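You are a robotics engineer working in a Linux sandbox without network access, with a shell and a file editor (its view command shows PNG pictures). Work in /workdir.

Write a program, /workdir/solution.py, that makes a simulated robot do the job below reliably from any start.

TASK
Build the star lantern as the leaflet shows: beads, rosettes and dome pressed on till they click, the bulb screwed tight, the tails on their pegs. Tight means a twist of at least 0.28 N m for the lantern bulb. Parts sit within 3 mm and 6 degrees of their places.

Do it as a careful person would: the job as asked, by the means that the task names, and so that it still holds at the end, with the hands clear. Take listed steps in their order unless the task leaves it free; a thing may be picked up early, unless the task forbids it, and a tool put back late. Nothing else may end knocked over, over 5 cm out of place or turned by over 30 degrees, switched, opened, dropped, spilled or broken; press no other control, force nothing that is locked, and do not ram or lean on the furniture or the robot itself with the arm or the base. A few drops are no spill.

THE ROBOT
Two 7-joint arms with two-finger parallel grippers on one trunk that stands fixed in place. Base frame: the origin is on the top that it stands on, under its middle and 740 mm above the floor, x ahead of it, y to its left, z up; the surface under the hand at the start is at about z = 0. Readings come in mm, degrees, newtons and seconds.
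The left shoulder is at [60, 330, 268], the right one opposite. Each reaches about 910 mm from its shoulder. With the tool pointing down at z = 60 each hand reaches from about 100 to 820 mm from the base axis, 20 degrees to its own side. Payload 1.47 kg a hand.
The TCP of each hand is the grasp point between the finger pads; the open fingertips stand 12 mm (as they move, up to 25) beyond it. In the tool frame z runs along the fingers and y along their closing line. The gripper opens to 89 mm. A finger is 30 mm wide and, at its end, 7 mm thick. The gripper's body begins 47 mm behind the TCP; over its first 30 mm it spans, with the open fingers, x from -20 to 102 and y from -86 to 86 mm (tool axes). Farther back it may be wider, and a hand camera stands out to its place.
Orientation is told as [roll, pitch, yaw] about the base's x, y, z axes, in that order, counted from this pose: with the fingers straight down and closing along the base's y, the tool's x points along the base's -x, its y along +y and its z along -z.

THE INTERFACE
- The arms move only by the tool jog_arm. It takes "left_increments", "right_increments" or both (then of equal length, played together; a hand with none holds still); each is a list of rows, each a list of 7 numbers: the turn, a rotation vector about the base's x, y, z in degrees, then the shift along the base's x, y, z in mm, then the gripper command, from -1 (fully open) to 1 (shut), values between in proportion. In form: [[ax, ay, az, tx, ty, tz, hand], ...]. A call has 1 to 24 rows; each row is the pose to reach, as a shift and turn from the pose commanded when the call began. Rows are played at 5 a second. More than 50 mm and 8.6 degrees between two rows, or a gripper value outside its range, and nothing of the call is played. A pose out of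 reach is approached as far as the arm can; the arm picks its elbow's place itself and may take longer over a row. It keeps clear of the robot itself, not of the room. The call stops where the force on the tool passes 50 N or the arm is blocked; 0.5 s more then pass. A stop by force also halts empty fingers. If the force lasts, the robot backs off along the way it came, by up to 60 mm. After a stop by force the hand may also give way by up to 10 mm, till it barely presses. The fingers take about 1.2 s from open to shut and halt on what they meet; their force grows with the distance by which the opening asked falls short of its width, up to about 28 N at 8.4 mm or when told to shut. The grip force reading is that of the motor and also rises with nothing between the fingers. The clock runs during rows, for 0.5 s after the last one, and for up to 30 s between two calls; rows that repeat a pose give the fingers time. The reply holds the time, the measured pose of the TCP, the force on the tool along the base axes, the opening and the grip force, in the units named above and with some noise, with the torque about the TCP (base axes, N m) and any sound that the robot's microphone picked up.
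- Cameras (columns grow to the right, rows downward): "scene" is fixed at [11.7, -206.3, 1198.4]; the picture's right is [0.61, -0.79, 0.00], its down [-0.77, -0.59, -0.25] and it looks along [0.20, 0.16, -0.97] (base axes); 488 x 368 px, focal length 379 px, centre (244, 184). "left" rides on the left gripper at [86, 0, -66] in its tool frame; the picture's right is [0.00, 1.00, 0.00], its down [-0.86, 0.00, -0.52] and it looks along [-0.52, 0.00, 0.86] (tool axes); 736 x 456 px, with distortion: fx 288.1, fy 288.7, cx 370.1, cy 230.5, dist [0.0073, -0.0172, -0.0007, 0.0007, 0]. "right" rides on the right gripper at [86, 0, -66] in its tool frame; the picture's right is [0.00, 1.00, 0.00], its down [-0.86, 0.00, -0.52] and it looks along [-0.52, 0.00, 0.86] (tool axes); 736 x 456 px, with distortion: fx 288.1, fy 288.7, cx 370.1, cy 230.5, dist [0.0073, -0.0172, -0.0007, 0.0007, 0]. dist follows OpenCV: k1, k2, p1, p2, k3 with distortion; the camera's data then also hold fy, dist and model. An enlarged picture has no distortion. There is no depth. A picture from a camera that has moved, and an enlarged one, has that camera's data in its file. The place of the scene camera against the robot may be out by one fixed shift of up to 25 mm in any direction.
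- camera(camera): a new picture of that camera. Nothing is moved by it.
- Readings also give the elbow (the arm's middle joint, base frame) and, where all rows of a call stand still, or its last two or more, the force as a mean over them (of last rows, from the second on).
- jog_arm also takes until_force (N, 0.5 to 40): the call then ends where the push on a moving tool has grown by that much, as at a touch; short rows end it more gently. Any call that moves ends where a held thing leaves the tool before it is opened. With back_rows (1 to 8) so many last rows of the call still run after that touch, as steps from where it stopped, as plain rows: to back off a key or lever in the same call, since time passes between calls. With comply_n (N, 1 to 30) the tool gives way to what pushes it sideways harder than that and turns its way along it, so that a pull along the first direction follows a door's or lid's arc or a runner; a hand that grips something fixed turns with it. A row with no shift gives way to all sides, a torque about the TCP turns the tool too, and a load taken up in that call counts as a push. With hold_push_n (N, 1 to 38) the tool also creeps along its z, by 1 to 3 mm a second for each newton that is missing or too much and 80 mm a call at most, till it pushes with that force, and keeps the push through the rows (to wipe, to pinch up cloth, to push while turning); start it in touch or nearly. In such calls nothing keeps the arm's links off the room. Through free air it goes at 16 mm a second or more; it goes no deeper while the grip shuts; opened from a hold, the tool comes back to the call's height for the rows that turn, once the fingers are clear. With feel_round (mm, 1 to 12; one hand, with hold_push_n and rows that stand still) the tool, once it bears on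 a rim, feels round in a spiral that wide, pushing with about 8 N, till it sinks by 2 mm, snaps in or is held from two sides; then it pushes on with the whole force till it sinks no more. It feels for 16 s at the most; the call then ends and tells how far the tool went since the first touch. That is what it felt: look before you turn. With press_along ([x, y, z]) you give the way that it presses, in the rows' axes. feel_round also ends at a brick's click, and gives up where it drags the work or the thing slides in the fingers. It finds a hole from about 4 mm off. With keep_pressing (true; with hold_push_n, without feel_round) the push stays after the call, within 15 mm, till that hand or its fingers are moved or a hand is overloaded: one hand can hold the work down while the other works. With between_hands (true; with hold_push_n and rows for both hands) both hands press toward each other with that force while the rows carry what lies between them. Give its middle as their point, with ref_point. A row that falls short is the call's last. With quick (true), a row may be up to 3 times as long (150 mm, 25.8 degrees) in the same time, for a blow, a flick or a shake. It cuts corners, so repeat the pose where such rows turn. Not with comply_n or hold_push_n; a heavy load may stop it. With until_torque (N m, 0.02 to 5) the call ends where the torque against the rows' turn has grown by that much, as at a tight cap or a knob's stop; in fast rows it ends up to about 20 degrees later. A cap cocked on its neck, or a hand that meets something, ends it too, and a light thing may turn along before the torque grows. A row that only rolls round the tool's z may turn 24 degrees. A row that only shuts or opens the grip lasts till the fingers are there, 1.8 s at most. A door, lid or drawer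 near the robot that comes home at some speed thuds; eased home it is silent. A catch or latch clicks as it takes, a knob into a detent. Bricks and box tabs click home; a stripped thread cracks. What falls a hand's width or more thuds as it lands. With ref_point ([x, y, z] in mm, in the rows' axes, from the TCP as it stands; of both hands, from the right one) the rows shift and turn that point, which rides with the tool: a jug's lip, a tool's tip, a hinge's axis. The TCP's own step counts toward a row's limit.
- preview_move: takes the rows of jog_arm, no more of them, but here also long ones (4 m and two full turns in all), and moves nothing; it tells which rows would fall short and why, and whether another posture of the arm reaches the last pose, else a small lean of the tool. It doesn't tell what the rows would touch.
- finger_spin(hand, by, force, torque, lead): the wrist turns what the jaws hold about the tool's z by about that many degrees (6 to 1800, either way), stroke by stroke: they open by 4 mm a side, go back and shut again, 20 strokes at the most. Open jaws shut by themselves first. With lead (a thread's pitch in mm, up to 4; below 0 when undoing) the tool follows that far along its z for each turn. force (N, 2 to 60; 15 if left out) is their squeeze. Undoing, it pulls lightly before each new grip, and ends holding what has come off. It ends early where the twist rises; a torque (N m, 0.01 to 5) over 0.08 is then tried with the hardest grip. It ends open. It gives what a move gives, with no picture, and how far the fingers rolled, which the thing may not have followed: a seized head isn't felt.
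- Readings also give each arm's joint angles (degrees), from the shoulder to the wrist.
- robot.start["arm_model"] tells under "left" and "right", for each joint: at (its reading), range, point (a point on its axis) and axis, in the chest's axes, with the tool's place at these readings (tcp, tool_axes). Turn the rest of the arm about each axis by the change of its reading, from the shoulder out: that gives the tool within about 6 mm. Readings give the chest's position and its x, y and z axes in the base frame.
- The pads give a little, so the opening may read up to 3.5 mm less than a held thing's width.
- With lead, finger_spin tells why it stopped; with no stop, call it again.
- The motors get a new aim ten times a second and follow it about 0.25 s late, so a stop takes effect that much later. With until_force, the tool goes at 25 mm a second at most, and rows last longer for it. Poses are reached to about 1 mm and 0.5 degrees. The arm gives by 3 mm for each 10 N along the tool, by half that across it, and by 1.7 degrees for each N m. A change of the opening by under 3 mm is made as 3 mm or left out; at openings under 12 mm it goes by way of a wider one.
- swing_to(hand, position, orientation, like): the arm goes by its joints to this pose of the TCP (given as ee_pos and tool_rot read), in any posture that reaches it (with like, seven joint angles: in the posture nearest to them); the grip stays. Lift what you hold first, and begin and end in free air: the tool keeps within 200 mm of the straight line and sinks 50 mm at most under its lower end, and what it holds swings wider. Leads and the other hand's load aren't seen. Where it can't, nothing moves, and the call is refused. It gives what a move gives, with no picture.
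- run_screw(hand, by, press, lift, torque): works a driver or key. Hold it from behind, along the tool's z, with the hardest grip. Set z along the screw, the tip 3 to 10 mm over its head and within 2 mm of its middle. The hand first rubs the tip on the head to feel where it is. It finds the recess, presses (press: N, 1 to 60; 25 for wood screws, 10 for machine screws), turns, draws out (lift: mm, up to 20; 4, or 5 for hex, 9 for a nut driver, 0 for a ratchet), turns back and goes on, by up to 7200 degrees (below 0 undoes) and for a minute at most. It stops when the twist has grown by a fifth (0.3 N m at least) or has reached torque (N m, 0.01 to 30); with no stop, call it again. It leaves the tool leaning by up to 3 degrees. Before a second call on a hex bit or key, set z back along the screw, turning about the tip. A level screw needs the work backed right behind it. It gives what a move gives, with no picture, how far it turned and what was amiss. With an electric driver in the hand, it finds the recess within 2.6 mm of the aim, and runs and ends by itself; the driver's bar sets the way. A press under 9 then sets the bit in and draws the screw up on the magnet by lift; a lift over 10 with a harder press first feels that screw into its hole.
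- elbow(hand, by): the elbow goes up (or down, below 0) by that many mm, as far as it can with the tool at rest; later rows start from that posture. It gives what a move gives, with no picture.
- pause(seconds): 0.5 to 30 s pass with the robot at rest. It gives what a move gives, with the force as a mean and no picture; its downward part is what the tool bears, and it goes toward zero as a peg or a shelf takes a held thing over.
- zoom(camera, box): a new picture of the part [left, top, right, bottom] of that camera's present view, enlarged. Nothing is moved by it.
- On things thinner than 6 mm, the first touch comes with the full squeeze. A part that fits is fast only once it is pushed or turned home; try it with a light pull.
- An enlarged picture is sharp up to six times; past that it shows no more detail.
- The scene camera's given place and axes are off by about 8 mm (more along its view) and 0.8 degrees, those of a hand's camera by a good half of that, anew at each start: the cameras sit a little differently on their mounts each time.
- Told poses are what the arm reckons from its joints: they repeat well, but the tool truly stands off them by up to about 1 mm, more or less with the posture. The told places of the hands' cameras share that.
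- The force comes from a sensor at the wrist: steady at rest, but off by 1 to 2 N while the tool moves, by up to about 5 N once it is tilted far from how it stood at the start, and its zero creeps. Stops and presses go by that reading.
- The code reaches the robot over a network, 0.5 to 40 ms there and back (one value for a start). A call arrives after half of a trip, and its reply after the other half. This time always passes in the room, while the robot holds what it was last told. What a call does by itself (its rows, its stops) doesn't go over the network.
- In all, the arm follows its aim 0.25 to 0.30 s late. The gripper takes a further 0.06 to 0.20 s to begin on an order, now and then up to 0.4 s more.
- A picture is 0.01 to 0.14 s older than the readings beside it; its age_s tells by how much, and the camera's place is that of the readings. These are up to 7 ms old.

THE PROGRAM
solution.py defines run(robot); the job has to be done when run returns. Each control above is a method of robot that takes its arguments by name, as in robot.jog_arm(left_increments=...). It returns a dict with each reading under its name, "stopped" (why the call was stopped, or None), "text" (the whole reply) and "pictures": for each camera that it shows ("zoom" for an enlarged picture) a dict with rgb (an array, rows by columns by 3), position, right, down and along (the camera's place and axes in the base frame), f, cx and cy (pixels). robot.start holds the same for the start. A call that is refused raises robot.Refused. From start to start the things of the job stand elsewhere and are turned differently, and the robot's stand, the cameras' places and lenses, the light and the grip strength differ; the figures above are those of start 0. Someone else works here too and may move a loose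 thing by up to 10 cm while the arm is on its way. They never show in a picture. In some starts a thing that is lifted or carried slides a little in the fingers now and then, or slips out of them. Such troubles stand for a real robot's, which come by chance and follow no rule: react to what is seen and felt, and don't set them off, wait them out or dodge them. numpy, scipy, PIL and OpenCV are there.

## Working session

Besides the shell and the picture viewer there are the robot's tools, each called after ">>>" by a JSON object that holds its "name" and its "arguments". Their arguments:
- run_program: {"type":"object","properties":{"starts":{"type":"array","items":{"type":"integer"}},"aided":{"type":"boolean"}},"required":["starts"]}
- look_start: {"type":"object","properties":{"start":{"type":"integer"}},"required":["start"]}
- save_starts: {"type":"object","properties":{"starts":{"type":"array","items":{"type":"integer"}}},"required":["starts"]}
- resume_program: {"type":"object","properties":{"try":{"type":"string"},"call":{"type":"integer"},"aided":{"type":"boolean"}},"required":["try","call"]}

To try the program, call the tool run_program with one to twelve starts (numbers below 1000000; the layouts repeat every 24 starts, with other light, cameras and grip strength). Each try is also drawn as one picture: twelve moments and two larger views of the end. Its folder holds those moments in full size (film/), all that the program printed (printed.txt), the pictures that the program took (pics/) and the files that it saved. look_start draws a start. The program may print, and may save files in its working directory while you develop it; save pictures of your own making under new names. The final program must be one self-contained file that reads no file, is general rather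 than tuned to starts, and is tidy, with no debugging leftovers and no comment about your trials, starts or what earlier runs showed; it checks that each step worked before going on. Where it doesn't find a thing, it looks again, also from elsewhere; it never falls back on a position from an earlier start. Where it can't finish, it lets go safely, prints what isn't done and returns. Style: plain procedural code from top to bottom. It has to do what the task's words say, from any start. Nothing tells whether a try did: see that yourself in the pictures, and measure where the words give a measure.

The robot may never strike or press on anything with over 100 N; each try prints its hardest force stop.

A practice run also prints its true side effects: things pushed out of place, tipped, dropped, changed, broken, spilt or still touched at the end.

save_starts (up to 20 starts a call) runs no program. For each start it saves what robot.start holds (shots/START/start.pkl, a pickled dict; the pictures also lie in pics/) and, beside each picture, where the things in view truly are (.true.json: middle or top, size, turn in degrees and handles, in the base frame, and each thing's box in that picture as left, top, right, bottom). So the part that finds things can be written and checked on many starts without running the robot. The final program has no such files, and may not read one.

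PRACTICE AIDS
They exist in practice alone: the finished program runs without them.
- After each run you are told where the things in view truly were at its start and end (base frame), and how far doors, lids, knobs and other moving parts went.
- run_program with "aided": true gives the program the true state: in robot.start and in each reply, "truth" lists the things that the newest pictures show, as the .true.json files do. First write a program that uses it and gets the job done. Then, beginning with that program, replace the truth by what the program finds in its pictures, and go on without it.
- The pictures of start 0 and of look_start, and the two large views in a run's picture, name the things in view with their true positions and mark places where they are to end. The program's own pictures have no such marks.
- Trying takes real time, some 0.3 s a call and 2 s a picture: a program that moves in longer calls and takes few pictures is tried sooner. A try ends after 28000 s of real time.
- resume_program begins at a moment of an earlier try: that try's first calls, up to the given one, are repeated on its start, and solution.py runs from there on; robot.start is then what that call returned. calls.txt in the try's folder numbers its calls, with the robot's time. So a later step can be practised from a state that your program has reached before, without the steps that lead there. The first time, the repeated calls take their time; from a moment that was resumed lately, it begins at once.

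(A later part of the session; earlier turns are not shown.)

View /workdir/pics/a.png

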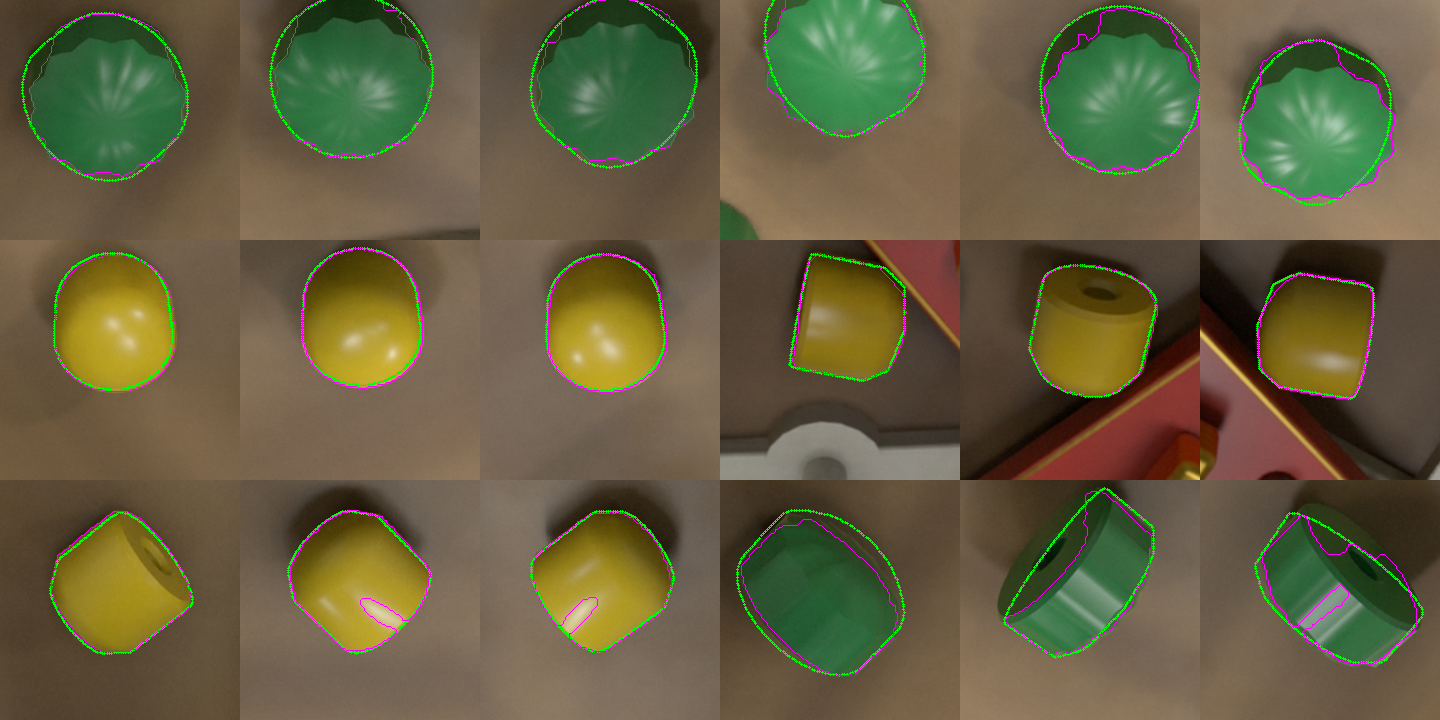

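```bash
cd /workdir && wc -l src/*.py && cat mk.sh
```

```text
   75 src/10_head.py
  103 src/20_kit.py
  127 src/30_pics.py
  155 src/40_fit.py
  106 src/45_find.py
  148 src/50_room.py
  147 src/60_move.py
   91 src/70_survey.py
  115 src/72_stray.py
  124 src/75_plan.py
  208 src/80_work.py
   58 src/85_bulb.py
   43 src/87_slide.py
   90 src/90_run.py
 1590 total
#!/bin/sh
# mk.sh [extra files]: development build with logging
cd /workdir; cat src/*.py dev/dbg.py "$@" > solution.py; python3 -m py_compile solution.py
```

```bash
cd /workdir && cat src/10_head.py src/20_kit.py src/30_pics.py src/40_fit.py
```

```text
"""Builds the star lantern: points, beads, collar, rosettes, bulb, dome and tails, in the leaflet's order.

Lengths are in mm and angles in degrees; a pose is a 4 x 4 matrix in the base frame. All that the
program has found out so far is kept in one dict, `job`.
"""
import itertools

import cv2
import numpy as np
from numpy.linalg import inv, norm
from scipy.ndimage import binary_fill_holes, gaussian_filter1d
from scipy.optimize import least_squares
from scipy.spatial.transform import Rotation


# ---------------------------------------------------------------- poses

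def pose(x=0.0, y=0.0, z=0.0, yaw=0.0, pitch=0.0, roll=0.0):
    T = np.eye(4)
    T[:3, :3] = Rotation.from_euler("xyz", [roll, pitch, yaw], degrees=True).as_matrix()
    T[:3, 3] = x, y, z
    return T


def from_vector(v):
    """The pose of a shift v[:3] and a rotation vector v[3:6]."""
    T = np.eye(4)
    T[:3, :3] = cv2.Rodrigues(np.radians(np.array(v[3:6], float)))[0]
    T[:3, 3] = v[:3]
    return T


def to_vector(T):
    return np.r_[T[:3, 3], Rotation.from_matrix(T[:3, :3]).as_rotvec(degrees=True)]


def apply(T, points):
    return np.asarray(points, float) @ T[:3, :3].T + T[:3, 3]


def raised(T, by):
    T = T.copy()
    T[2, 3] += by
    return T


def at_height(T, z):
    return raised(T, z - T[2, 3])


def apart(A, B):
    return norm((A - B)[:2, 3])


def heading(v):
    return np.degrees(np.arctan2(v[1], v[0]))


def tilt(T):
    return np.degrees(np.arccos(np.clip(T[2, 2], -1, 1)))


def level(T):
    return pose(*T[:3, 3], heading(T[:, 0]))


def wrap(angle):
    return (angle + 180) % 360 - 180


def circle(angles):
    a = np.radians(angles)
    return np.stack([np.cos(a), np.sin(a), 0 * a], -1)


# ---------------------------------------------------------------- the kit

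def lathe(*profile):
    """Corners of a round body, from (radius, height) pairs."""
    return np.vstack([r * circle(np.arange(0, 360, 7.5)) + [0, 0, z] for r, z in profile])


def slab(low, high, *half):
    """Corners of a flat body, from (x, half width) pairs."""
    return np.array([[x, s * y, z] for x, y in half for s in (1, -1) for z in (low, high)], float)


# Each thing is a union of convex bodies, with its origin on its underside where it is gripped.
BODIES = {
    "point": [slab(0, 8, (-41.6, 20), (-27.7, 30.4), (52.5, 3.55)), slab(8, 19, (-17.5, 6), (16.5, 6))],
    "bead": [lathe((9.1, 0), (9.25, 1), (9.25, 12), (6.95, 15.45), (0, 17))],
    "collar": [lathe((49, 0), (49, 3.1)), lathe((25, 3.1), (25, 18))],
    "rosette": [lathe((17, 0), (16.6, 12), (13.2, 14.9), (0, 18))],
    "bulb": [lathe((11, 15), (13.5, 18), (13.5, 35), (11, 42), (5, 46)), lathe((4, 0), (6.75, 3), (6.75, 15))],
    "dome": [lathe((23.6, 10), (25.5, 22), (24.5, 36), (16.5, 47), (8, 51.2)), lathe((23.55, 0), (23.6, 10))],
    "tail": [slab(0, 9.3, (-16, 10), (16, 10)), slab(0, 13.5, (16, 8), (30, 8)), slab(0, 5.5, (30, 8.7), (90, 17.85))],
}
BULB_TOP = lathe((13.5, 28), (13.5, 35), (11, 42), (5, 46))      # lower down the glass takes the table's colour
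TAIL_UNDERSIDE = np.array([[x, y, 0] for x in range(-16, 93, 4)
                           for y in np.linspace(-1, 1, 7) * np.interp(x, [30, 90], [10, 18])])
HOLES = {"point": [(-32, 8, 3.77), (30, 8, 3.77)], "tail": [(-7, 9.3, 3.78), (7, 9.3, 3.78)],
         "collar": [(0, 18, 19.75)]}        # x, z, radius
COUNTS = {"point": 5, "bead": 5, "collar": 1, "rosette": 5, "bulb": 1, "dome": 1, "tail": 2}
ROUND = ("bead", "collar", "rosette", "bulb", "dome")
CLICKING = ("bead", "rosette", "dome")
# The least and most hue and the least saturation of each colour.
COLOURS = {"point": (-14, 15, 0.2), "bead": (38, 64, 0.55), "collar": (200, 250, 0.17), "rosette": (95, 165, 0.2),
           "dome": (17, 37, 0.76), "tail": (-70, -16, 0.17), "gold": (5, 64, 0.66), "wood": (12, 40, 0.1)}
# Where each kind is gripped: how far along its x, how high the fingertips stay, and its width there.
GRIPS = {"point": (0, 10.5, 12), "bead": (0, 2.5, 19), "collar": (0, 5.5, 50), "rosette": (0, 2.5, 34),
         "bulb": (0, 19, 27), "dome": (0, 14, 51), "tail": (4, 2, 20)}
# The places on the frame, and the height at which a part on its way down first meets its peg.
SEATS = {"point": [pose(yaw=90 + 72 * k) @ pose(73, 0, 6) for k in range(5)],
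         "bead": [pose(yaw=90 + 72 * k) @ pose(103, 0, 14) for k in range(5)],
         "collar": [pose(z=14)],
         "rosette": [pose(yaw=126 + 72 * k) @ pose(97, 0, 6) for k in range(5)],
         "bulb": [pose(z=25.5)],
         "dome": [pose(z=33)],
         "tail": [pose(x, -129.3, 6, -90) for x in (-80, 80)]}
ENTRIES = {"point": 23, "bead": 23, "collar": 41, "rosette": 15, "bulb": 41, "dome": 73, "tail": 20}
# How far over its seat a part may rest once it is on its peg, before it is pressed or screwed home.
RESTS = {"point": 2.5, "bead": 3.5, "collar": 2.5, "rosette": 3.5, "bulb": 10.5, "dome": 4, "tail": 2.5}


def corners_of(kind):
    return np.vstack(BODIES[kind])


def radius_of(kind):
    return norm(corners_of(kind)[:, :2], axis=1).max()


def height_of(kind):
    return corners_of(kind)[:, 2].max()


def frame_edges():
    """Points on the edges of the frame's flat top and their outward normals; its tabs point along -y."""
    points, normals = [], []

    def arc(centre, radius, angles, side):
        points.append(centre + np.reshape(radius, (-1, 1)) * circle(angles))
        normals.append(side * circle(angles))

    def line(a, b, normal, count):
        points.append(np.linspace(a, b, count))
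        normals.append(np.tile(normal, (count, 1)))

    def rim(radius, angles, side):
        arc(0, radius * np.cos(np.radians(4.5)) / np.cos(np.radians(angles % 9 - 4.5)), angles, side)

    angles = np.arange(0, 360, 1.5)
    rim(136.87, angles[abs(abs(angles - 270) - 36) > 9], 1)
    for k in range(10):
        a = 90 + 36 * k
        out = circle(a)
        rim(127.13, a + np.arange(6, 31, 1.5), -1)
        arc(0, 49.55, a + np.arange(13, 24, 2.5), 1)
        for s in (1, -1):
            side = circle(a + 90 * s)
            for r0, r1, half, count in [(54, 84, 4.68, 10), (110, 123, 4.68, 6)] if k % 2 else [(54, 123, 7.68, 20)]:
                line(r0 * out + half * side, r1 * out + half * side, side, count)
            if k % 2:
                arc(97 * out, 10.83, a + s * np.arange(45, 136, 18), 1)
    for s in (1, -1):
        line([s * 90.7, -108, 0], [s * 90.7, -139, 0], [s, 0, 0], 10)
        line([s * 69.2, -123, 0], [s * 69.2, -139, 0], [-s, 0, 0], 6)
        line([s * 72, -142.7, 0], [s * 88, -142.7, 0], [0, -1, 0], 6)
    return np.vstack(points) + [0, 0, 6], np.vstack(normals)


FRAME_POINTS, FRAME_NORMALS = frame_edges()
FRAME_BODIES = [lathe((137, 6)), lathe((19, 41))]
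FRAME_BODIES += [apply(pose(x, -130, 0, 90), slab(0, z, (-h, w), (h, w)))
                 for x in (-80, 80) for z, h, w in ((6, 13, 11), (20, 10, 3))]
FRAME_BODIES += [lathe((3.5, z)) + r * circle(a + 72 * k) for k in range(5) for r, a, z in ((103, 90, 23), (97, 126, 15))]


# ---------------------------------------------------------------- pictures

DOWN = np.diag([-1.0, 1.0, -1.0, 1.0])      # the tool with its fingers straight down
MOUNT = pose(86.5, 0, -66, pitch=-31.15) @ pose(yaw=90)      # a hand's camera in its tool frame, as built


def finger_length(width):
    """How far the fingertips stand beyond the TCP at this opening."""
    return np.interp(width, [0, 11, 22, 35.5, 53.6, 71.6, 89], [24.2, 25, 25, 24.1, 22, 18.3, 12.1])


def prepared(pic, hand, width, white=1):
    """A picture with its told pose, its colour cast and the place of the fingers in it."""
    pic = dict(pic, hand=hand, width=width, white=white, shape=pic["rgb"].shape[:2], told=np.eye(4), masks={})
    pic["told"][:3, :3] = Rotation.from_matrix(np.array([pic["right"], pic["down"], pic["along"]]).T).as_matrix()
    pic["told"][:3, 3] = pic["position"]
    tip, half = finger_length(width), width / 2
    sections = [(0, 0), (7, 0), (7, 20), (0, 20)], [(0, 19), (14, 19), (14, 50), (0, 50)], [(0, 38), (22, 38), (60, 80), (0, 80)]
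    fingers = [[[x, s * (half + y), tip - z] for x in (-14.5, 14.5) for y, z in section]
               for s in (1, -1) for section in sections]
    pic["fingers"] = [apply(inv(MOUNT), finger) for finger in fingers]
    return pic


def colours(pic):
    return pic["rgb"] / np.float32(255 * pic["white"])


def light(pic):
    return cv2.pow(colours(pic), 2.2)


def camera_pose(job, pic):
    return pic["told"] @ job["fix"][pic["hand"]]


def pixels(pic, points):
    """Where points, given in the camera's frame, show in the picture."""
    depth = np.maximum(points[..., 2], 1)
    x, y = points[..., 0] / depth, points[..., 1] / depth
    if "dist" in pic:
        k1, k2, p1, p2, k3 = pic["dist"]
        r = np.minimum(x * x + y * y, 3)
        gain, near = 1 + k1 * r + k2 * r ** 2 + k3 * r ** 3, r < 3
        x, y = (x * gain + near * (2 * p1 * x * y + p2 * (r + 2 * x * x)),
                y * gain + near * (2 * p2 * x * y + p1 * (r + 2 * y * y)))
    return np.stack([pic["cx"] - 0.5 + pic["f"] * x, pic["cy"] - 0.5 + pic.get("fy", pic["f"]) * y], -1)


def point_at(job, pic, uv, height):
    """The point at this height that shows at pixel uv."""
    ray = np.array([0.0, 0.0, 1.0])
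    for _ in range(6):
        ray[:2] += (uv - pixels(pic, 100 * ray)) / pic["f"]
    eye = camera_pose(job, pic)
    ray = eye[:3, :3] @ ray
    return eye[:3, 3] + ray * (height - eye[2, 3]) / min(ray[2], -0.01)


def sample(image, uv, outside=0.0):
    """The image's values at the pixels uv (rows by columns by 2, or a plain list)."""
    grid = np.clip(uv, -50, 5000).astype(np.float32)
    if grid.ndim == 2:
        return sample(image, grid[None], outside)[0]
    return cv2.remap(np.asarray(image, np.float32), grid, None, cv2.INTER_LINEAR, borderValue=outside)


def disc(radius):
    return cv2.getStructuringElement(cv2.MORPH_ELLIPSE, (2 * radius + 1, 2 * radius + 1))


def grown(mask, by):
    return cv2.dilate(np.uint8(mask), disc(by)) > 0


def bridged(mask, by):
    return ~grown(~grown(mask, by), by)


def shadow(pic, bodies, M):
    """The pixels covered by convex bodies at the pose M in the camera's frame."""
    mask = np.zeros(pic["shape"], np.uint8)
    for body in bodies:
        corners = apply(M, body)
        corners = corners[corners[:, 2] > 10]
        if len(corners) > 2:
            hull = cv2.convexHull(np.round(np.clip(pixels(pic, corners), -4000, 4000) * 4).astype(np.int32))
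            cv2.fillConvexPoly(mask, hull, 1, shift=2)
    return mask > 0


def finger_mask(job, pic):
    return grown(shadow(pic, pic["fingers"], inv(job["fix"][pic["hand"]])), 3 + int(pic["f"] / 400))


def colour_mask(pic, kind):
    """The pixels that have this kind's colour."""
    if kind not in pic["masks"]:
        pic["masks"][kind] = new_colour_mask(pic, kind)
    return pic["masks"][kind]


def new_colour_mask(pic, kind):
    hue, sat, val = cv2.split(cv2.cvtColor(cv2.GaussianBlur(colours(pic), (0, 0), 0.8), cv2.COLOR_RGB2HSV))
    if kind == "bulb":
        around = cv2.medianBlur(np.uint8(255 * sat), min(int(pic["f"] / 2.5), 254) | 1) / 255
        return colour_mask(pic, "frame") | ((sat < 0.6 * around.clip(0, 0.45)) & (val > 0.12))
    if kind == "frame":
        blue = cv2.GaussianBlur(light(pic)[..., 2], (0, 0), 0.8)
        size = int(pic["f"] / 5) | 1
        ground = cv2.morphologyEx(blue, cv2.MORPH_OPEN, np.ones((size, size), np.uint8))
        return (sat < 0.26) & (val > 0.22) & ((blue > 1.9 * ground) | (sat < 0.1))
    if kind == "paper":
        return bridged((sat < 0.22) & (val > 0.2), 8)
    if kind == "clutter":
        around = cv2.medianBlur(np.uint8(255 * val.clip(0, 1)), 41) / 255
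        odd = ~colour_mask(pic, "wood") | colour_mask(pic, "paper") | colour_mask(pic, "dome") | (val < 0.72 * around)
        return grown(bridged(odd, 8), 1)
    low, high, saturation = COLOURS[kind]
    mask = ((hue - low) % 360 < high - low) & (sat > saturation) & (sat * val > 0.04)
    if kind in ("point", "tail"):
        count, labels = cv2.connectedComponents(np.uint8(bridged(mask | colour_mask(pic, "gold"), 2)))
        share = np.bincount(labels[mask], minlength=count) / np.bincount(labels.ravel(), minlength=count).clip(1)
        return (share > 0.4)[labels] & (labels > 0)
    return mask


# ---------------------------------------------------------------- fitting shapes to pictures

def outline(pic, kind, M):
    """Points of a thing that lie on its outline or round its holes, and the edge's normals there in the picture."""
    hulls = []
    for body in BODIES[kind]:
        uv = pixels(pic, apply(M, body))
        order = cv2.convexHull(uv.astype(np.float32), returnPoints=False)[:, 0]
        order = np.r_[order, order[0]]
        sides = np.diff(uv[order], axis=0)
        lengths = norm(sides, axis=1) + 1e-9
        hulls.append((body[order], uv[order[:-1]], sides[:, ::-1] * [1, -1] / lengths[:, None], lengths))
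    step = sum(hull[3].sum() for hull in hulls) / 180
    points, normals = [], []
    for corners, _, outward, lengths in hulls:
        ends = np.r_[0, np.cumsum(lengths)]
        along = np.arange(step / 2, ends[-1], step)
        own = np.stack([np.interp(along, ends, corners[:, k]) for k in range(3)], -1)
        uv, free = pixels(pic, apply(M, own)), np.ones(len(own), bool)
        for other, starts, others_outward, _ in hulls:
            if other is not corners:
                free &= ((uv[:, None] - starts) * others_outward).sum(2).max(1) > 2
        points.append(own[free])
        normals.append(outward[np.searchsorted(ends, along) - 1][free])
    ring = circle(np.arange(0, 360, 15))
    for x, z, radius in HOLES.get(kind, []) if inv(M)[2, 3] > 40 else []:
        points.append(radius * ring + [x, 0, z])
        normals.append(flat_normals(pic, M, points[-1], ring))
    return np.vstack(points), np.vstack(normals)


def flat_normals(pic, M, points, normals):
    """The normals in the picture of edges that lie level in a thing."""
    uv = pixels(pic, apply(M, points))
    across = (pixels(pic, apply(M, points + 0.1 * np.cross(normals, [0, 0, 1]))) - uv)[:, ::-1] * [1, -1]
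    return across / (norm(across, axis=1)[:, None] + 1e-9)


def find_edges(image, seen, uv, normals, reach):
    """Along each normal, the offset to the best edge within reach: a drop in a grey image, any change in colours.

    Returns the offsets, where an edge was found, and where one could have been seen.
    """
    steps = np.arange(-reach - 3, reach + 3.01, 1 / 3)
    grid = uv[:, None] + normals[:, None] * steps[:, None]
    along = normals[:, None, ::-1] * [1, -1]
    profile = sum(sample(image, grid + k * along) for k in (-1.2, 0, 1.2)) / 3
    slope = 3 * gaussian_filter1d(profile, 2.2, axis=1, order=1)
    slope, level = (norm(slope, axis=2), norm(profile, axis=2)) if image.ndim == 3 else (-slope, profile)
    before, here, after = slope[:, 8:-10], slope[:, 9:-9], slope[:, 10:-8]
    usable = sample(seen, grid[:, 9:-9]) > 0.99
    peaks = usable & (here > before) & (here >= after) & (here > 0.04 * level[:, 9:-9] + 0.001)
    best = (peaks * here * (1 - 0.6 * abs(steps[9:-9]) / reach)).argmax(1)
    a, b, c, found = (values[np.arange(len(uv)), best] for values in (before, here, after, peaks))
    return steps[9:-9][best] + (a - c) / np.where(found, a - 2 * b + c, 1) / 6, found, sample(seen, uv) > 0.99


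def pull(pic, start, v, leeway, points, normals, offsets, tolerance):
    """Changes v so that the points, at the pose start @ from_vector(v), move by their offsets along their normals.

    `leeway` tells how far each entry of v is expected to be from zero.
    """
    def across(w):
        return (pixels(pic, apply(start @ from_vector(w), points)) * normals).sum(1)

    goal = across(v) + offsets
    noise = 0.06 * np.sqrt(len(points)) * pic["f"] / norm(start[:3, 3])
    slopes = np.stack([(across(v + 0.01 * e) - across(v)) / 0.01 for e in np.eye(6)], 1)
    stiffness = np.diag(1 / np.square(leeway))
    for width in (3 * tolerance, 2 * tolerance, tolerance, tolerance):
        miss = goal - across(v)
        weighted = slopes.T / (1 + (miss / width) ** 2) ** 2 / noise ** 2
        v = v + np.linalg.solve(weighted @ slopes + stiffness, weighted @ miss - stiffness @ v)
    return v


def seated_things(job, frame):
    return [{"kind": kind, "pose": frame @ SEATS[kind][seat]} for kind, seat in job["seated"]]


def in_sight(job, pic, things=()):
    """The pixels hidden neither by the fingers nor by these things, and not at the picture's border."""
    seen = ~finger_mask(job, pic)
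    to_camera = inv(camera_pose(job, pic))
    for thing in things:
        seen &= ~grown(shadow(pic, BODIES[thing["kind"]], to_camera @ thing["pose"]), 4)
    seen[:5] = seen[-5:] = seen[:, :5] = seen[:, -5:] = False
    return seen.astype(np.float32)


def search_outline(pic, seen, kind, start, rest, v, reach):
    """Of the changes within `reach` of v, the one that lays a thing's outline on the most edges.

    The thing's pose in the camera's frame is start @ from_vector(v) @ rest.
    """
    points, normals = (rows[::2] for rows in outline(pic, kind, start @ from_vector(v) @ rest))
    blur = max(1.0, max(reach[:3]) / 14 * pic["f"] / norm(start[:3, 3]))
    image = cv2.GaussianBlur(np.log(light(pic) + 0.004), (0, 0), blur)
    slopes = [blur * slope * seen[..., None] for slope in np.gradient(image, axis=(1, 0))]
    steps = [np.linspace(-r, r, count) if r else [0] for r, count in zip(reach, [21] * 3 + [9] * 3)]
    shifts, tried = np.array(list(itertools.product(*steps[:3]))), []
    for turn in itertools.product(*steps[3:]):
        turned = apply(from_vector(v + [0, 0, 0, *turn]) @ rest, points)
        uv = pixels(pic, apply(start, turned + shifts[:, None]))
        across = norm(sum(sample(slope, uv) * n[:, None] for slope, n in zip(slopes, normals.T)), axis=2)
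        scores = np.tanh(across / 0.2).mean(1) - 0.02 * norm(shifts, axis=1) / max(reach[:3]) - 0.002 * norm(turn)
        tried.append((scores.max(), v + [*shifts[scores.argmax()], *turn]))
    return max(tried, key=lambda entry: entry[0])[1]


def fit_part(job, pic, kind, guess, reach, leeway, axes=None):
    """The pose of a thing near the guess, and the share of its outline that matches.

    `reach` tells how far to search and `leeway` how far to trust the guess, as shifts along and turns about the
    axes of the pose `axes`, or of the base.
    """
    eye, seen, image = camera_pose(job, pic), in_sight(job, pic), light(pic)
    middle = np.eye(4) if axes is None else axes.copy()
    middle[:3, 3] = apply(guess, [0, 0, height_of(kind) / 2])
    start, rest = inv(eye) @ middle, inv(middle) @ guess
    scale, v = pic["f"] / norm(start[:3, 3]), np.zeros(6)
    for share in (1, 0.3) if any(reach) else ():
        v = search_outline(pic, seen, kind, start, rest, v, share * np.array(reach))
    for span in (max(3.0, 0.8 * scale), max(3.0, 0.5 * scale), 2.5, 2.5):
        M = start @ from_vector(v) @ rest
        points, normals = outline(pic, kind, M)
        offsets, found, visible = find_edges(image, seen, pixels(pic, apply(M, points)), normals, span)
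        if found.sum() < 15:
            return guess, 0.0
        v = pull(pic, start, v, leeway, apply(rest, points[found]), normals[found], offsets[found], span / 2)
    match = (found & visible & (abs(offsets) < max(1.0, 0.25 * scale))).sum() / max(visible.sum(), 40)
    return middle @ from_vector(v) @ rest, match


def fit_resting(job, pic, kind, guess, reach):
    """Fits a thing that can only have shifted, by up to `reach`, and turned a little on what it rests on."""
    turn = 0 if kind in ROUND and abs(guess[2, 2]) > 0.99 else 8
    return fit_part(job, pic, kind, guess, [reach, reach, 0, 0, 0, min(turn, reach)], [9, 9, 0.01, 0.01, 0.01, turn + 0.01])


def fit_frame(job, pic, guess, leeway, reach=4.0):
    """The frame's pose as this picture shows it, and the share of its visible edges that match."""
    seen, image = in_sight(job, pic, seated_things(job, guess) + job["load"]), light(pic) @ np.float32([0.1, 0.3, 0.6])
    start, v = inv(camera_pose(job, pic)) @ guess, np.zeros(6)
    scale = pic["f"] / norm(start[:3, 3])
    for share in (1, 1, 0.5, 0.25, 0, 0):
        M, span = start @ from_vector(v), max(2.0, scale * reach * share)
        normals = flat_normals(pic, M, FRAME_POINTS, FRAME_NORMALS)
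        offsets, found, visible = find_edges(image, seen, pixels(pic, apply(M, FRAME_POINTS)), normals, span)
        if found.sum() < 50:
            return guess, 0.0
        v = pull(pic, start, v, leeway, FRAME_POINTS[found], normals[found], offsets[found], span / 2.5)
    return guess @ from_vector(v), (found & visible & (abs(offsets) < 0.7)).sum() / max(visible.sum(), 120)
```

```bash
cd /workdir && cat src/45_find.py src/50_room.py src/60_move.py
```

```text
# ---------------------------------------------------------------- finding things

def find_frame(job, pic):
    """The frame's pose wherever it is in the picture, and how well it matches."""
    x, y = np.meshgrid(np.arange(-100, 900, 3), np.arange(-900, 900, 3), indexing="ij")
    uv = pixels(pic, apply(inv(camera_pose(job, pic)), np.stack([x, y, 0 * x + 6], -1)))
    white = sample(colour_mask(pic, "frame"), uv)
    radius = np.hypot(*np.mgrid[-150:151:3, -150:151:3])
    ring = (abs(radius - 132) < 5) * 2.0 - (abs(radius - 132) < 10)
    best = cv2.filter2D(white, -1, ring, borderType=cv2.BORDER_CONSTANT).argmax()
    guesses = [pose(x.flat[best], y.flat[best], 0, yaw) for yaw in range(0, 36, 2)]
    spokes = np.vstack([r * circle(np.arange(18, 360, 36)) for r in range(55, 125, 5)])
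    guess = max(guesses, key=lambda T: sample(white, (apply(T, spokes)[:, 1::-1] + [900, 100]) / 3).sum())
    return max((fit_frame(job, pic, guess @ pose(yaw=turn), [8, 8, 5, 0.7, 0.7, 4], 6)
                for turn in range(0, 360, 36)), key=lambda fit: fit[1])


def middle_of(mask):
    return np.argwhere(mask).mean(0)[::-1]


def match_blob(job, pic, kind, blob, seen):
    """The upright pose at which a thing covers a patch of pixels best, and the overlap."""
    bodies = [BULB_TOP] if kind == "bulb" else BODIES[kind]
    to_camera, corners = inv(camera_pose(job, pic)), np.vstack(bodies)
    middle = (corners.max(0) + corners.min(0)) / 2
    aim = point_at(job, pic, middle_of(blob), middle[2])
    tried = []
    for yaw in [0] if kind in ROUND else range(0, 360, 10):
        T = pose(*aim, yaw) @ pose(*-middle)
        for _ in range(3):
            cover = shadow(pic, bodies, to_camera @ T) & seen
            tried.append((T, (cover & blob).sum() / (cover | blob).sum()))
            if tried[-1][1] < 0.3:
                break
            T = pose(*aim - point_at(job, pic, middle_of(cover), middle[2])) @ T
    return max(tried, key=lambda entry: entry[1])


def find_things(job, pic, kind, known):
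    """The upright loose things of this kind that the picture shows besides the known ones."""
    seen, eye = in_sight(job, pic, seated_things(job, job["frame"]) + known) > 0, camera_pose(job, pic)
    ground = colour_mask(pic, "wood")
    count, labels, boxes, middles = cv2.connectedComponentsWithStats(np.uint8(colour_mask(pic, kind) & seen))
    found = []
    for k in np.flatnonzero(boxes[1:, 4] > 40) + 1:
        place = point_at(job, pic, middles[k], 10)
        if norm(place - eye[:3, 3]) > 800:
            continue
        if not 0.3 < boxes[k, 4] / max(1, shadow(pic, BODIES[kind], inv(eye) @ pose(*place[:2])).sum()) < 2.5:
            continue
        left, top = (boxes[k, :2] - boxes[k, 2:4].max()).clip(0)
        right, bottom = boxes[k, :2] + 2 * boxes[k, 2:4].max()
        window = np.s_[top:bottom, left:right]
        part = dict(pic, shape=seen[window].shape, cx=pic["cx"] - left, cy=pic["cy"] - top)
        blob = binary_fill_holes(labels[window] == k)
        around = grown(blob, 8) & ~grown(blob, 3) & seen[window]
        if ground[window][around].sum() < 0.5 * around.sum():
            continue
        T, overlap = match_blob(job, part, kind, blob, seen[window])
        if overlap > 0.5:
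            T, match = fit_resting(job, pic, kind, T, 0 if kind in ROUND else 6)
            shown = sample(seen, pixels(pic, apply(inv(eye) @ T, outline(pic, kind, inv(eye) @ T)[0]))).mean()
            steep = eye[2, 3] / norm(place - eye[:3, 3])
            found.append({"kind": kind, "pose": T, "score": overlap * match * shown * steep ** 0.5})
    return found


def bare(job, pic, thing):
    """Whether the picture shows bare table where this thing should be."""
    middle = apply(inv(camera_pose(job, pic)) @ thing["pose"], [BODIES[thing["kind"]][0].mean(0)])
    return norm(middle) < 700 and sample(~colour_mask(pic, "clutter"), pixels(pic, middle))[0] > 0.5


def note_things(job, pics, known=()):
    """Brings the list of loose parts up to date: keeps the surest ones, as many as are needed besides the known ones."""
    loose = []
    for kind in COUNTS:
        wanted, groups = len(open_seats(job, kind)) - sum(thing["kind"] == kind for thing in known), []
        fresh = [thing for pic in pics if wanted for thing in find_things(job, pic, kind, list(known))]
        for thing in sorted(fresh, key=lambda thing: -thing["score"]) + loose_things(job, kind):
            group = next((g for g in groups if apart(g["pose"], thing["pose"]) < min(radius_of(kind) + 8, 35)), None)
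            doubts = sum(bare(job, pic, thing) for pic in pics)
            if group:
                group["score"] += thing["score"]
            elif not doubts or any(thing is new for new in fresh):
                groups.append(dict(thing, score=thing["score"] - 0.4 * doubts))
        loose += sorted((group for group in groups if group["score"] > 0.25), key=lambda group: -group["score"])[:wanted]
    job["loose"] = loose


def loose_things(job, kind):
    return [thing for thing in job["loose"] if thing["kind"] == kind]


def open_seats(job, kind):
    return [seat for seat in range(COUNTS[kind]) if (kind, seat) not in job["seated"]]


def colour_share(job, pic, kind, T):
    """How much of a part at T has the right colour in the picture."""
    bodies = [BULB_TOP] if kind == "bulb" else BODIES[kind]
    cover = shadow(pic, bodies, inv(camera_pose(job, pic)) @ T) & (in_sight(job, pic) > 0)
    return colour_mask(pic, kind)[cover].sum() / max(cover.sum(), 30)


# ---------------------------------------------------------------- the room to move in

CELL = 2.5
CORNER = np.array([-150.0, -1100.0])
GRID = np.stack(np.meshgrid(np.arange(440), np.arange(880), indexing="ij"), -1) * CELL + CORNER
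SHOULDERS = {"left": np.array([60.0, 330.0, 268.0]), "right": np.array([60.0, -330.0, 268.0])}
SIDES = {"left": 1, "right": -1}
WRIST = 246.6       # from the TCP
MARGINS = (0, 2.5, 7.5, 20)
ROBOT_BODIES = [lathe((35, 0), (35, 400))] + [lathe((64, 0), (64, 400)) + at * [1, 1, 0] for at in SHOULDERS.values()]


def find_leaflet(job, pics):
    """The middle of the leaflet's foot: where its outline has the most paper inside and the least outside."""
    def border(by):
        t = np.linspace(-1, 1, 12)[:, None]
        square = np.vstack([[0, 0, s] + t * [0, 1, 0] for s in (1, -1)] + [[0, s, 0] + t * [0, 0, 1] for s in (1, -1)])
        return apply(pose(pitch=30), square * [0, 212 + by, 151 + by] + [0, 0, 151])

    best = pose(500)
    for step, counts in ((25, (12, 32, 1)), (8, (4, 4, 4)), (3, (3, 3, 2))):
        guesses = [best @ from_vector([step * i, step * j, 0, 0, 0, step * k / 3])
                   for i, j, k in itertools.product(*(range(-n, n + 1) for n in counts))]
        points = np.array([apply(T, np.vstack([border(-1.5 * step), border(1.5 * step)])) for T in guesses])
        scores = 0
        for pic in pics:
            paper = (2 * colour_mask(pic, "paper") - 1) * in_sight(job, pic)
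            inside, outside = np.hsplit(sample(paper, pixels(pic, apply(inv(camera_pose(job, pic)), points))), 2)
            scores += ((inside > 0.5) & (outside < -0.5)).sum(1) - (inside < -0.5).sum(1)
        best = guesses[scores.argmax()]
    return best


def map_clutter(job, pics):
    """The heights of the leaflet and of all else that most pictures show as neither bare table nor a known thing."""
    cells, levels = GRID[::2, ::2], (4, 12, 20, 30, 42)
    heights, standing = np.zeros(cells.shape[:2], np.float32), np.ones(cells.shape[:2], bool)
    votes = dict.fromkeys(levels, 0)
    for pic in pics:
        to_camera = inv(camera_pose(job, pic))
        unknown = colour_mask(pic, "clutter") & ~grown(shadow(pic, known_bodies(job), to_camera), 6)
        vote = (unknown - 0.7) * in_sight(job, pic)
        for z in levels:
            votes[z] += sample(vote, pixels(pic, apply(to_camera, np.dstack([cells, heights + z]))))
    for z in levels:
        standing = (votes[z] >= 0) & grown(standing, 2)
        heights[standing] = z + 6
    heights = cv2.resize(heights, GRID.shape[1::-1], interpolation=cv2.INTER_NEAREST)
    behind, aside, _ = np.moveaxis(apply(inv(find_leaflet(job, pics)), np.dstack([GRID, heights])), 2, 0)
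    return np.maximum(heights, np.float32((behind + 5) * 1.73 * (behind < 160) * (abs(aside) < 215)))


def bodies_of(things):
    return [apply(thing["pose"], body) for thing in things for body in BODIES[thing["kind"]]]


def known_bodies(job, without=None):
    """The robot's feet, the lantern and the loose parts; one of these parts, or "lantern", may be left out."""
    bodies = ROBOT_BODIES + bodies_of(thing for thing in job["loose"] if thing is not without)
    if job["frame"] is not None and without != "lantern":
        bodies += [apply(job["frame"], body) for body in FRAME_BODIES] + bodies_of(seated_things(job, job["frame"]))
    return bodies


def footprint(corners):
    """The cells of the map under a convex body."""
    cells = np.zeros(GRID.shape[:2], np.uint8)
    hull = cv2.convexHull(np.int32(np.round((corners[:, 1::-1] - CORNER[::-1]) / CELL * 4)))
    return cv2.fillConvexPoly(cells, hull, 1, shift=2) > 0


def height_maps(job, without=None):
    """How high things stand over each cell of the table, once for each of the MARGINS kept round them."""
    heights = job["clutter"].copy()
    for body in bodies_of(thing for thing in job["loose"] if thing is without):
        heights[grown(footprint(body), 4)] = 0
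    for body in known_bodies(job, without):
        np.maximum(heights, body[:, 2].max(), out=heights, where=footprint(body))
    return [cv2.dilate(heights, disc(int(margin / CELL))) for margin in MARGINS]


def clearance(heights, points):
    """The least height of these points over the map; below 0 where one of them is inside something."""
    i, j = np.round((points[..., :2].reshape(-1, 2) - CORNER) / CELL).astype(int).T
    return (points[..., 2].ravel() - heights[i.clip(0, len(heights) - 1), j.clip(0, heights.shape[1] - 1)]).min()


def hand_points(width):
    """Points on the underside of a hand at this opening, in the hand's frame."""
    tip = finger_length(width)
    fingers = [[x, s * (width / 2 + y), z - tip] for x in np.linspace(-15, 15, 7) for s in (1, -1)
               for y, z in ((0, 0), (3.5, 0), (7, 0), (14, 19), (22, 38), (35, 55))]
    body = [[x, y, 47] for x in np.linspace(-102, 20, 7) for y in np.linspace(-86, 86, 9)]
    return np.vstack([fingers, body, lathe((50, 130), (55, 230))[::4], [120, 0, WRIST]])


def crowding(maps, points):
    """What it costs to put these points where they are: 100 and more if they hit something."""
    depths = np.clip([-clearance(heights, points) for heights in maps], 0, [400, 30, 30, 30])
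    return sum(weight * (1 + depth / 20) for weight, depth in zip((100, 20, 6, 1.5), depths) if depth > 0)


def other(hand):
    return "left" if hand == "right" else "right"


def arm_state(hand, H):
    """The wrist's bearing, distance and height from the shoulder, and the hand's twist against that bearing."""
    wrist = apply(H, [0, 0, WRIST]) - SHOULDERS[hand]
    return np.array([heading(wrist), norm(wrist[:2]), wrist[2], (heading(H[:, 1]) - 90 - heading(wrist)) % 360])


def reach_margin(hand, H):
    """How far this pose of the hand is inside the arm's range; below 0 if it is outside."""
    bearing, out, up, twist = arm_state(hand, H)
    beside = norm((apply(H, [0, 0, WRIST]) - SHOULDERS[other(hand)])[:2])
    return min(out - 208, 630 - np.hypot(out - 76, up), 168 - abs(twist - 180), beside - 215,
               3 * (SIDES[hand] * bearing + (87 if out > 240 else 100)), 135 - SIDES[hand] * bearing)


def way_between(hand, A, B, tuck):
    """Poses from A to B at height 0, round the shoulder and within the wrist's range, drawn in by `tuck` halfway."""
    ends = np.array([arm_state(hand, H) for H in (A, B)])
    wrists = ends[:, 1:2] * circle(ends[:, 0])
    leans = np.array([to_vector(pose(yaw=-end[0] - end[3]) @ H)[3:] for end, H in zip(ends, (A, B))])
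    count = int(max(norm(wrists[1] - wrists[0]) / 30, abs(ends[1] - ends[0])[[0, 3]].max() / 7)) + 2
    way = []
    for share in np.linspace(0, 1, count):
        weights = np.array([1 - share, share])
        bearing, _, _, twist = weights @ ends
        out = max(norm(weights @ wrists) - tuck * np.sqrt(4 * weights.prod()), min(215, *ends[:, 1]))
        H = pose(*SHOULDERS[hand] + out * circle(bearing), bearing + twist) @ from_vector([0, 0, 0, *weights @ leans])
        way.append(at_height(H @ pose(z=-WRIST), 0))
    return way


def best_way(maps, hand, A, B, points):
    """The way from A to B on which these points of the hand and its load need the least height, and that height."""
    options = []
    for tuck in (0, 50, 110, 200):
        way = way_between(hand, A, B, tuck)
        swept = np.array([apply(H, points) for H in way])
        beside = [-clearance(maps[-1], swept[k]) for k in (0, -1)]
        height = 12 - clearance(maps[-1 if max(beside) < 150 else 0], swept)
        options.append((max(height, min(A[2, 3], B[2, 3])) + tuck / 4, way, height))
    return min(options, key=lambda option: option[0])[1:]


# ---------------------------------------------------------------- moving and looking

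def command(job, control, **arguments):
    """Calls one of the robot's controls and keeps its readings. Returns why it stopped, if it did."""
    job["read"] = getattr(job["robot"], control)(**arguments)
    job["clicks"] += any(line.startswith("heard") and "snap" in line for line in job["read"]["text"].splitlines())
    return job["read"]["stopped"]


def hand_pose(job, hand):
    """The hand's frame has its origin at the TCP, z up from the fingers and the camera toward -x."""
    roll, pitch, yaw = job["read"][hand + "_tool_rot"]
    return pose(*job["read"][hand + "_ee_pos"], yaw, pitch, roll)


def opening(job, hand):
    return job["read"][hand + "_width"]


def is_at(job, hand, H):
    miss = to_vector(inv(H) @ hand_pose(job, hand))
    return norm(miss[:3]) < 6 and norm(miss[3:]) < 3


def move(job, hand, goals, width=None, step=40.0, **options):
    """Takes the hand through these poses, with the fingers asked to this width. Returns why it stopped, if it did."""
    if width is not None:
        job["grip"][hand] = float(np.clip(1 - 2 * width / 89, -1, 1))
    way = [hand_pose(job, hand)]
    for goal in goals:
        last = way[-1]
        change = to_vector(inv(last) @ goal)
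        count = int(max(norm(change[:3]) / step, norm(change[3:]) / min(step, 8))) + 1
        way += [last @ from_vector(change * k / count) for k in range(1, count + 1)]
    way.append(way[-1])
    for first in range(1, len(way), 24):
        here = way[first - 1]
        if not is_at(job, hand, here):
            return "out of reach"
        rows = [[*to_vector(H @ inv(here))[3:].tolist(), *(H - here)[:3, 3].tolist(), job["grip"][hand]]
                for H in way[first:first + 24]]
        if command(job, "jog_arm", **{hand + "_increments": rows}, **options):
            break
    return job["read"]["stopped"]


def set_fingers(job, hand, width):
    move(job, hand, [hand_pose(job, hand)] * 2, width)


def rise(job, hand, by, width=None):
    return move(job, hand, [raised(hand_pose(job, hand), by)], width, step=25)


def polar(hand, bearing, out, z, twist=180):
    """The upright hand at this place round its shoulder; at a twist of 180 the camera is outermost."""
    return pose(*(SHOULDERS[hand] + out * circle(bearing))[:2], z, bearing + twist)


def swing(job, hand, H):
    """Swings the arm to this upright pose of the hand, elbow up. Returns whether it went."""
    bearing, out, up, twist = arm_state(hand, H)
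    span, upper, fore = np.hypot(out - 76, up), 297.7, 351.2
    at_shoulder = np.degrees(np.arccos((upper ** 2 + span ** 2 - fore ** 2) / (2 * upper * span)))
    at_elbow = np.degrees(np.arccos((upper ** 2 + fore ** 2 - span ** 2) / (2 * upper * fore)))
    shoulder, elbow = 79.8 - heading([out - 76, up]) - at_shoulder, 202.9 - at_elbow
    joints = [-SIDES[hand] * bearing, shoulder, 0, elbow, 0, 180 - shoulder - elbow, SIDES[hand] * (twist - 180)]
    try:
        return not command(job, "swing_to", hand=hand, position=H[:3, 3].tolist(), like=[float(q) for q in joints],
                           orientation=[0, 0, float(heading(H[:, 0]))])
    except job["robot"].Refused:
        return False


def travel(job, hand, goal, width=None):
    """Takes the hand and its load up over what is in the way, across and down. Returns whether it got there."""
    here = hand_pose(job, hand)
    points = [apply(load["held"], corners_of(load["kind"])) for load in job["load"]] or [hand_points(30)]
    way, height = best_way(height_maps(job), hand, here, goal, np.vstack(points + [hand_points(opening(job, hand))]))
    heights = np.linspace(here[2, 3], goal[2, 3], len(way)).clip(min(height, 360))
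    stopped = move(job, hand, [*map(at_height, way, heights), goal], width, step=20 if job["load"] else 40)
    return not stopped and is_at(job, hand, goal)


def aloft(hand, H):
    """An upright pose in free air near H, from which the arm can swing."""
    bearing, out, _, twist = arm_state(hand, H)
    return polar(hand, bearing, np.clip(out, 225, 450), np.clip(H[2, 3], 190, 330), np.clip(twist, 12, 348))


def go(job, hand, goal, width=89):
    """Takes the empty hand to the goal; a long way is swung, which also sets the elbow upright again."""
    here = hand_pose(job, hand)
    turn = arm_state(hand, goal)[0] - arm_state(hand, here)[0]
    if abs(turn) / 2 + abs(job["read"][hand + "_joint angles"][2]) > 20:
        if is_at(job, hand, aloft(hand, here)) or travel(job, hand, aloft(hand, here), width):
            swing(job, hand, aloft(hand, goal))
    if (is_at(job, hand, goal) and abs(opening(job, hand) - width) < 4) or travel(job, hand, goal, width):
        return True
    job["barred"].append((hand, goal))
    return False


def park(job, hand):
    rest = polar(hand, 70 * SIDES[hand], 330, 330)
    return is_at(job, hand, rest) or go(job, hand, rest)


def photo(job, hand):
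    pic = job["robot"].camera(camera=hand)["pictures"][hand]
    return prepared(pic, hand, opening(job, hand), job["white"][hand])


def close_up(job, pic, points):
    """An enlarged picture of these points, from where the wide picture was just taken."""
    hand = pic["hand"]
    uv = pixels(pic, apply(inv(camera_pose(job, pic)), points))
    size = np.array(pic["shape"][::-1])
    box = size * np.clip(((1.25 * np.ptp(uv, axis=0) + 50) / size).max(), 0.2, 0.9)
    corner = np.clip((uv.min(0) + uv.max(0) - box) / 2, 0, size - box)
    reply = job["robot"].zoom(camera=hand, box=[int(v) for v in (*corner, *corner + box)])
    return prepared(reply["pictures"]["zoom"], hand, opening(job, hand), job["white"][hand])


def viewpoints(job, hand, target, distance, least_slant):
    """Up to three poses from which this hand's camera sees the target from different sides."""
    maps, points, views, chosen = height_maps(job), hand_points(89), [], []
    for yaw, (pitch, slant) in itertools.product(range(0, 360, 15), ((0, least_slant), (-10, 35), (-25, 50), (15, 10))):
        eye = apply(pose(*target, yaw, -slant), [0, 0, distance])
        H = pose(*eye, yaw, pitch) @ pose(*-(DOWN @ MOUNT)[:3, 3])
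        if reach_margin(hand, H) > 5 and not crowding(maps, apply(raised(H, -15), points)):
            views.append((abs(arm_state(hand, H)[3] - 180) / 100 + abs(pitch), H))
    for _, H in sorted(views, key=lambda view: view[0]):
        if len(chosen) < 3 and all(norm(to_vector(inv(H) @ earlier)[3:]) > 80 for earlier in chosen):
            chosen.append(H)
    return sorted(chosen, key=lambda H: arm_state(hand, H)[3])


def pictures_of(job, target, distance, slant=30, hands=SIDES):
    """Pictures of a place from several sides, taken one by one by the hand that sees it best."""
    views = {hand: viewpoints(job, hand, target, distance, slant) for hand in hands}
    hand = min(hands, key=lambda hand: (-len(views[hand]), abs(norm(target - SHOULDERS[hand]) - 450)))
    for H in views[hand]:
        if park(job, other(hand)) and go(job, hand, H):
            yield photo(job, hand)
```

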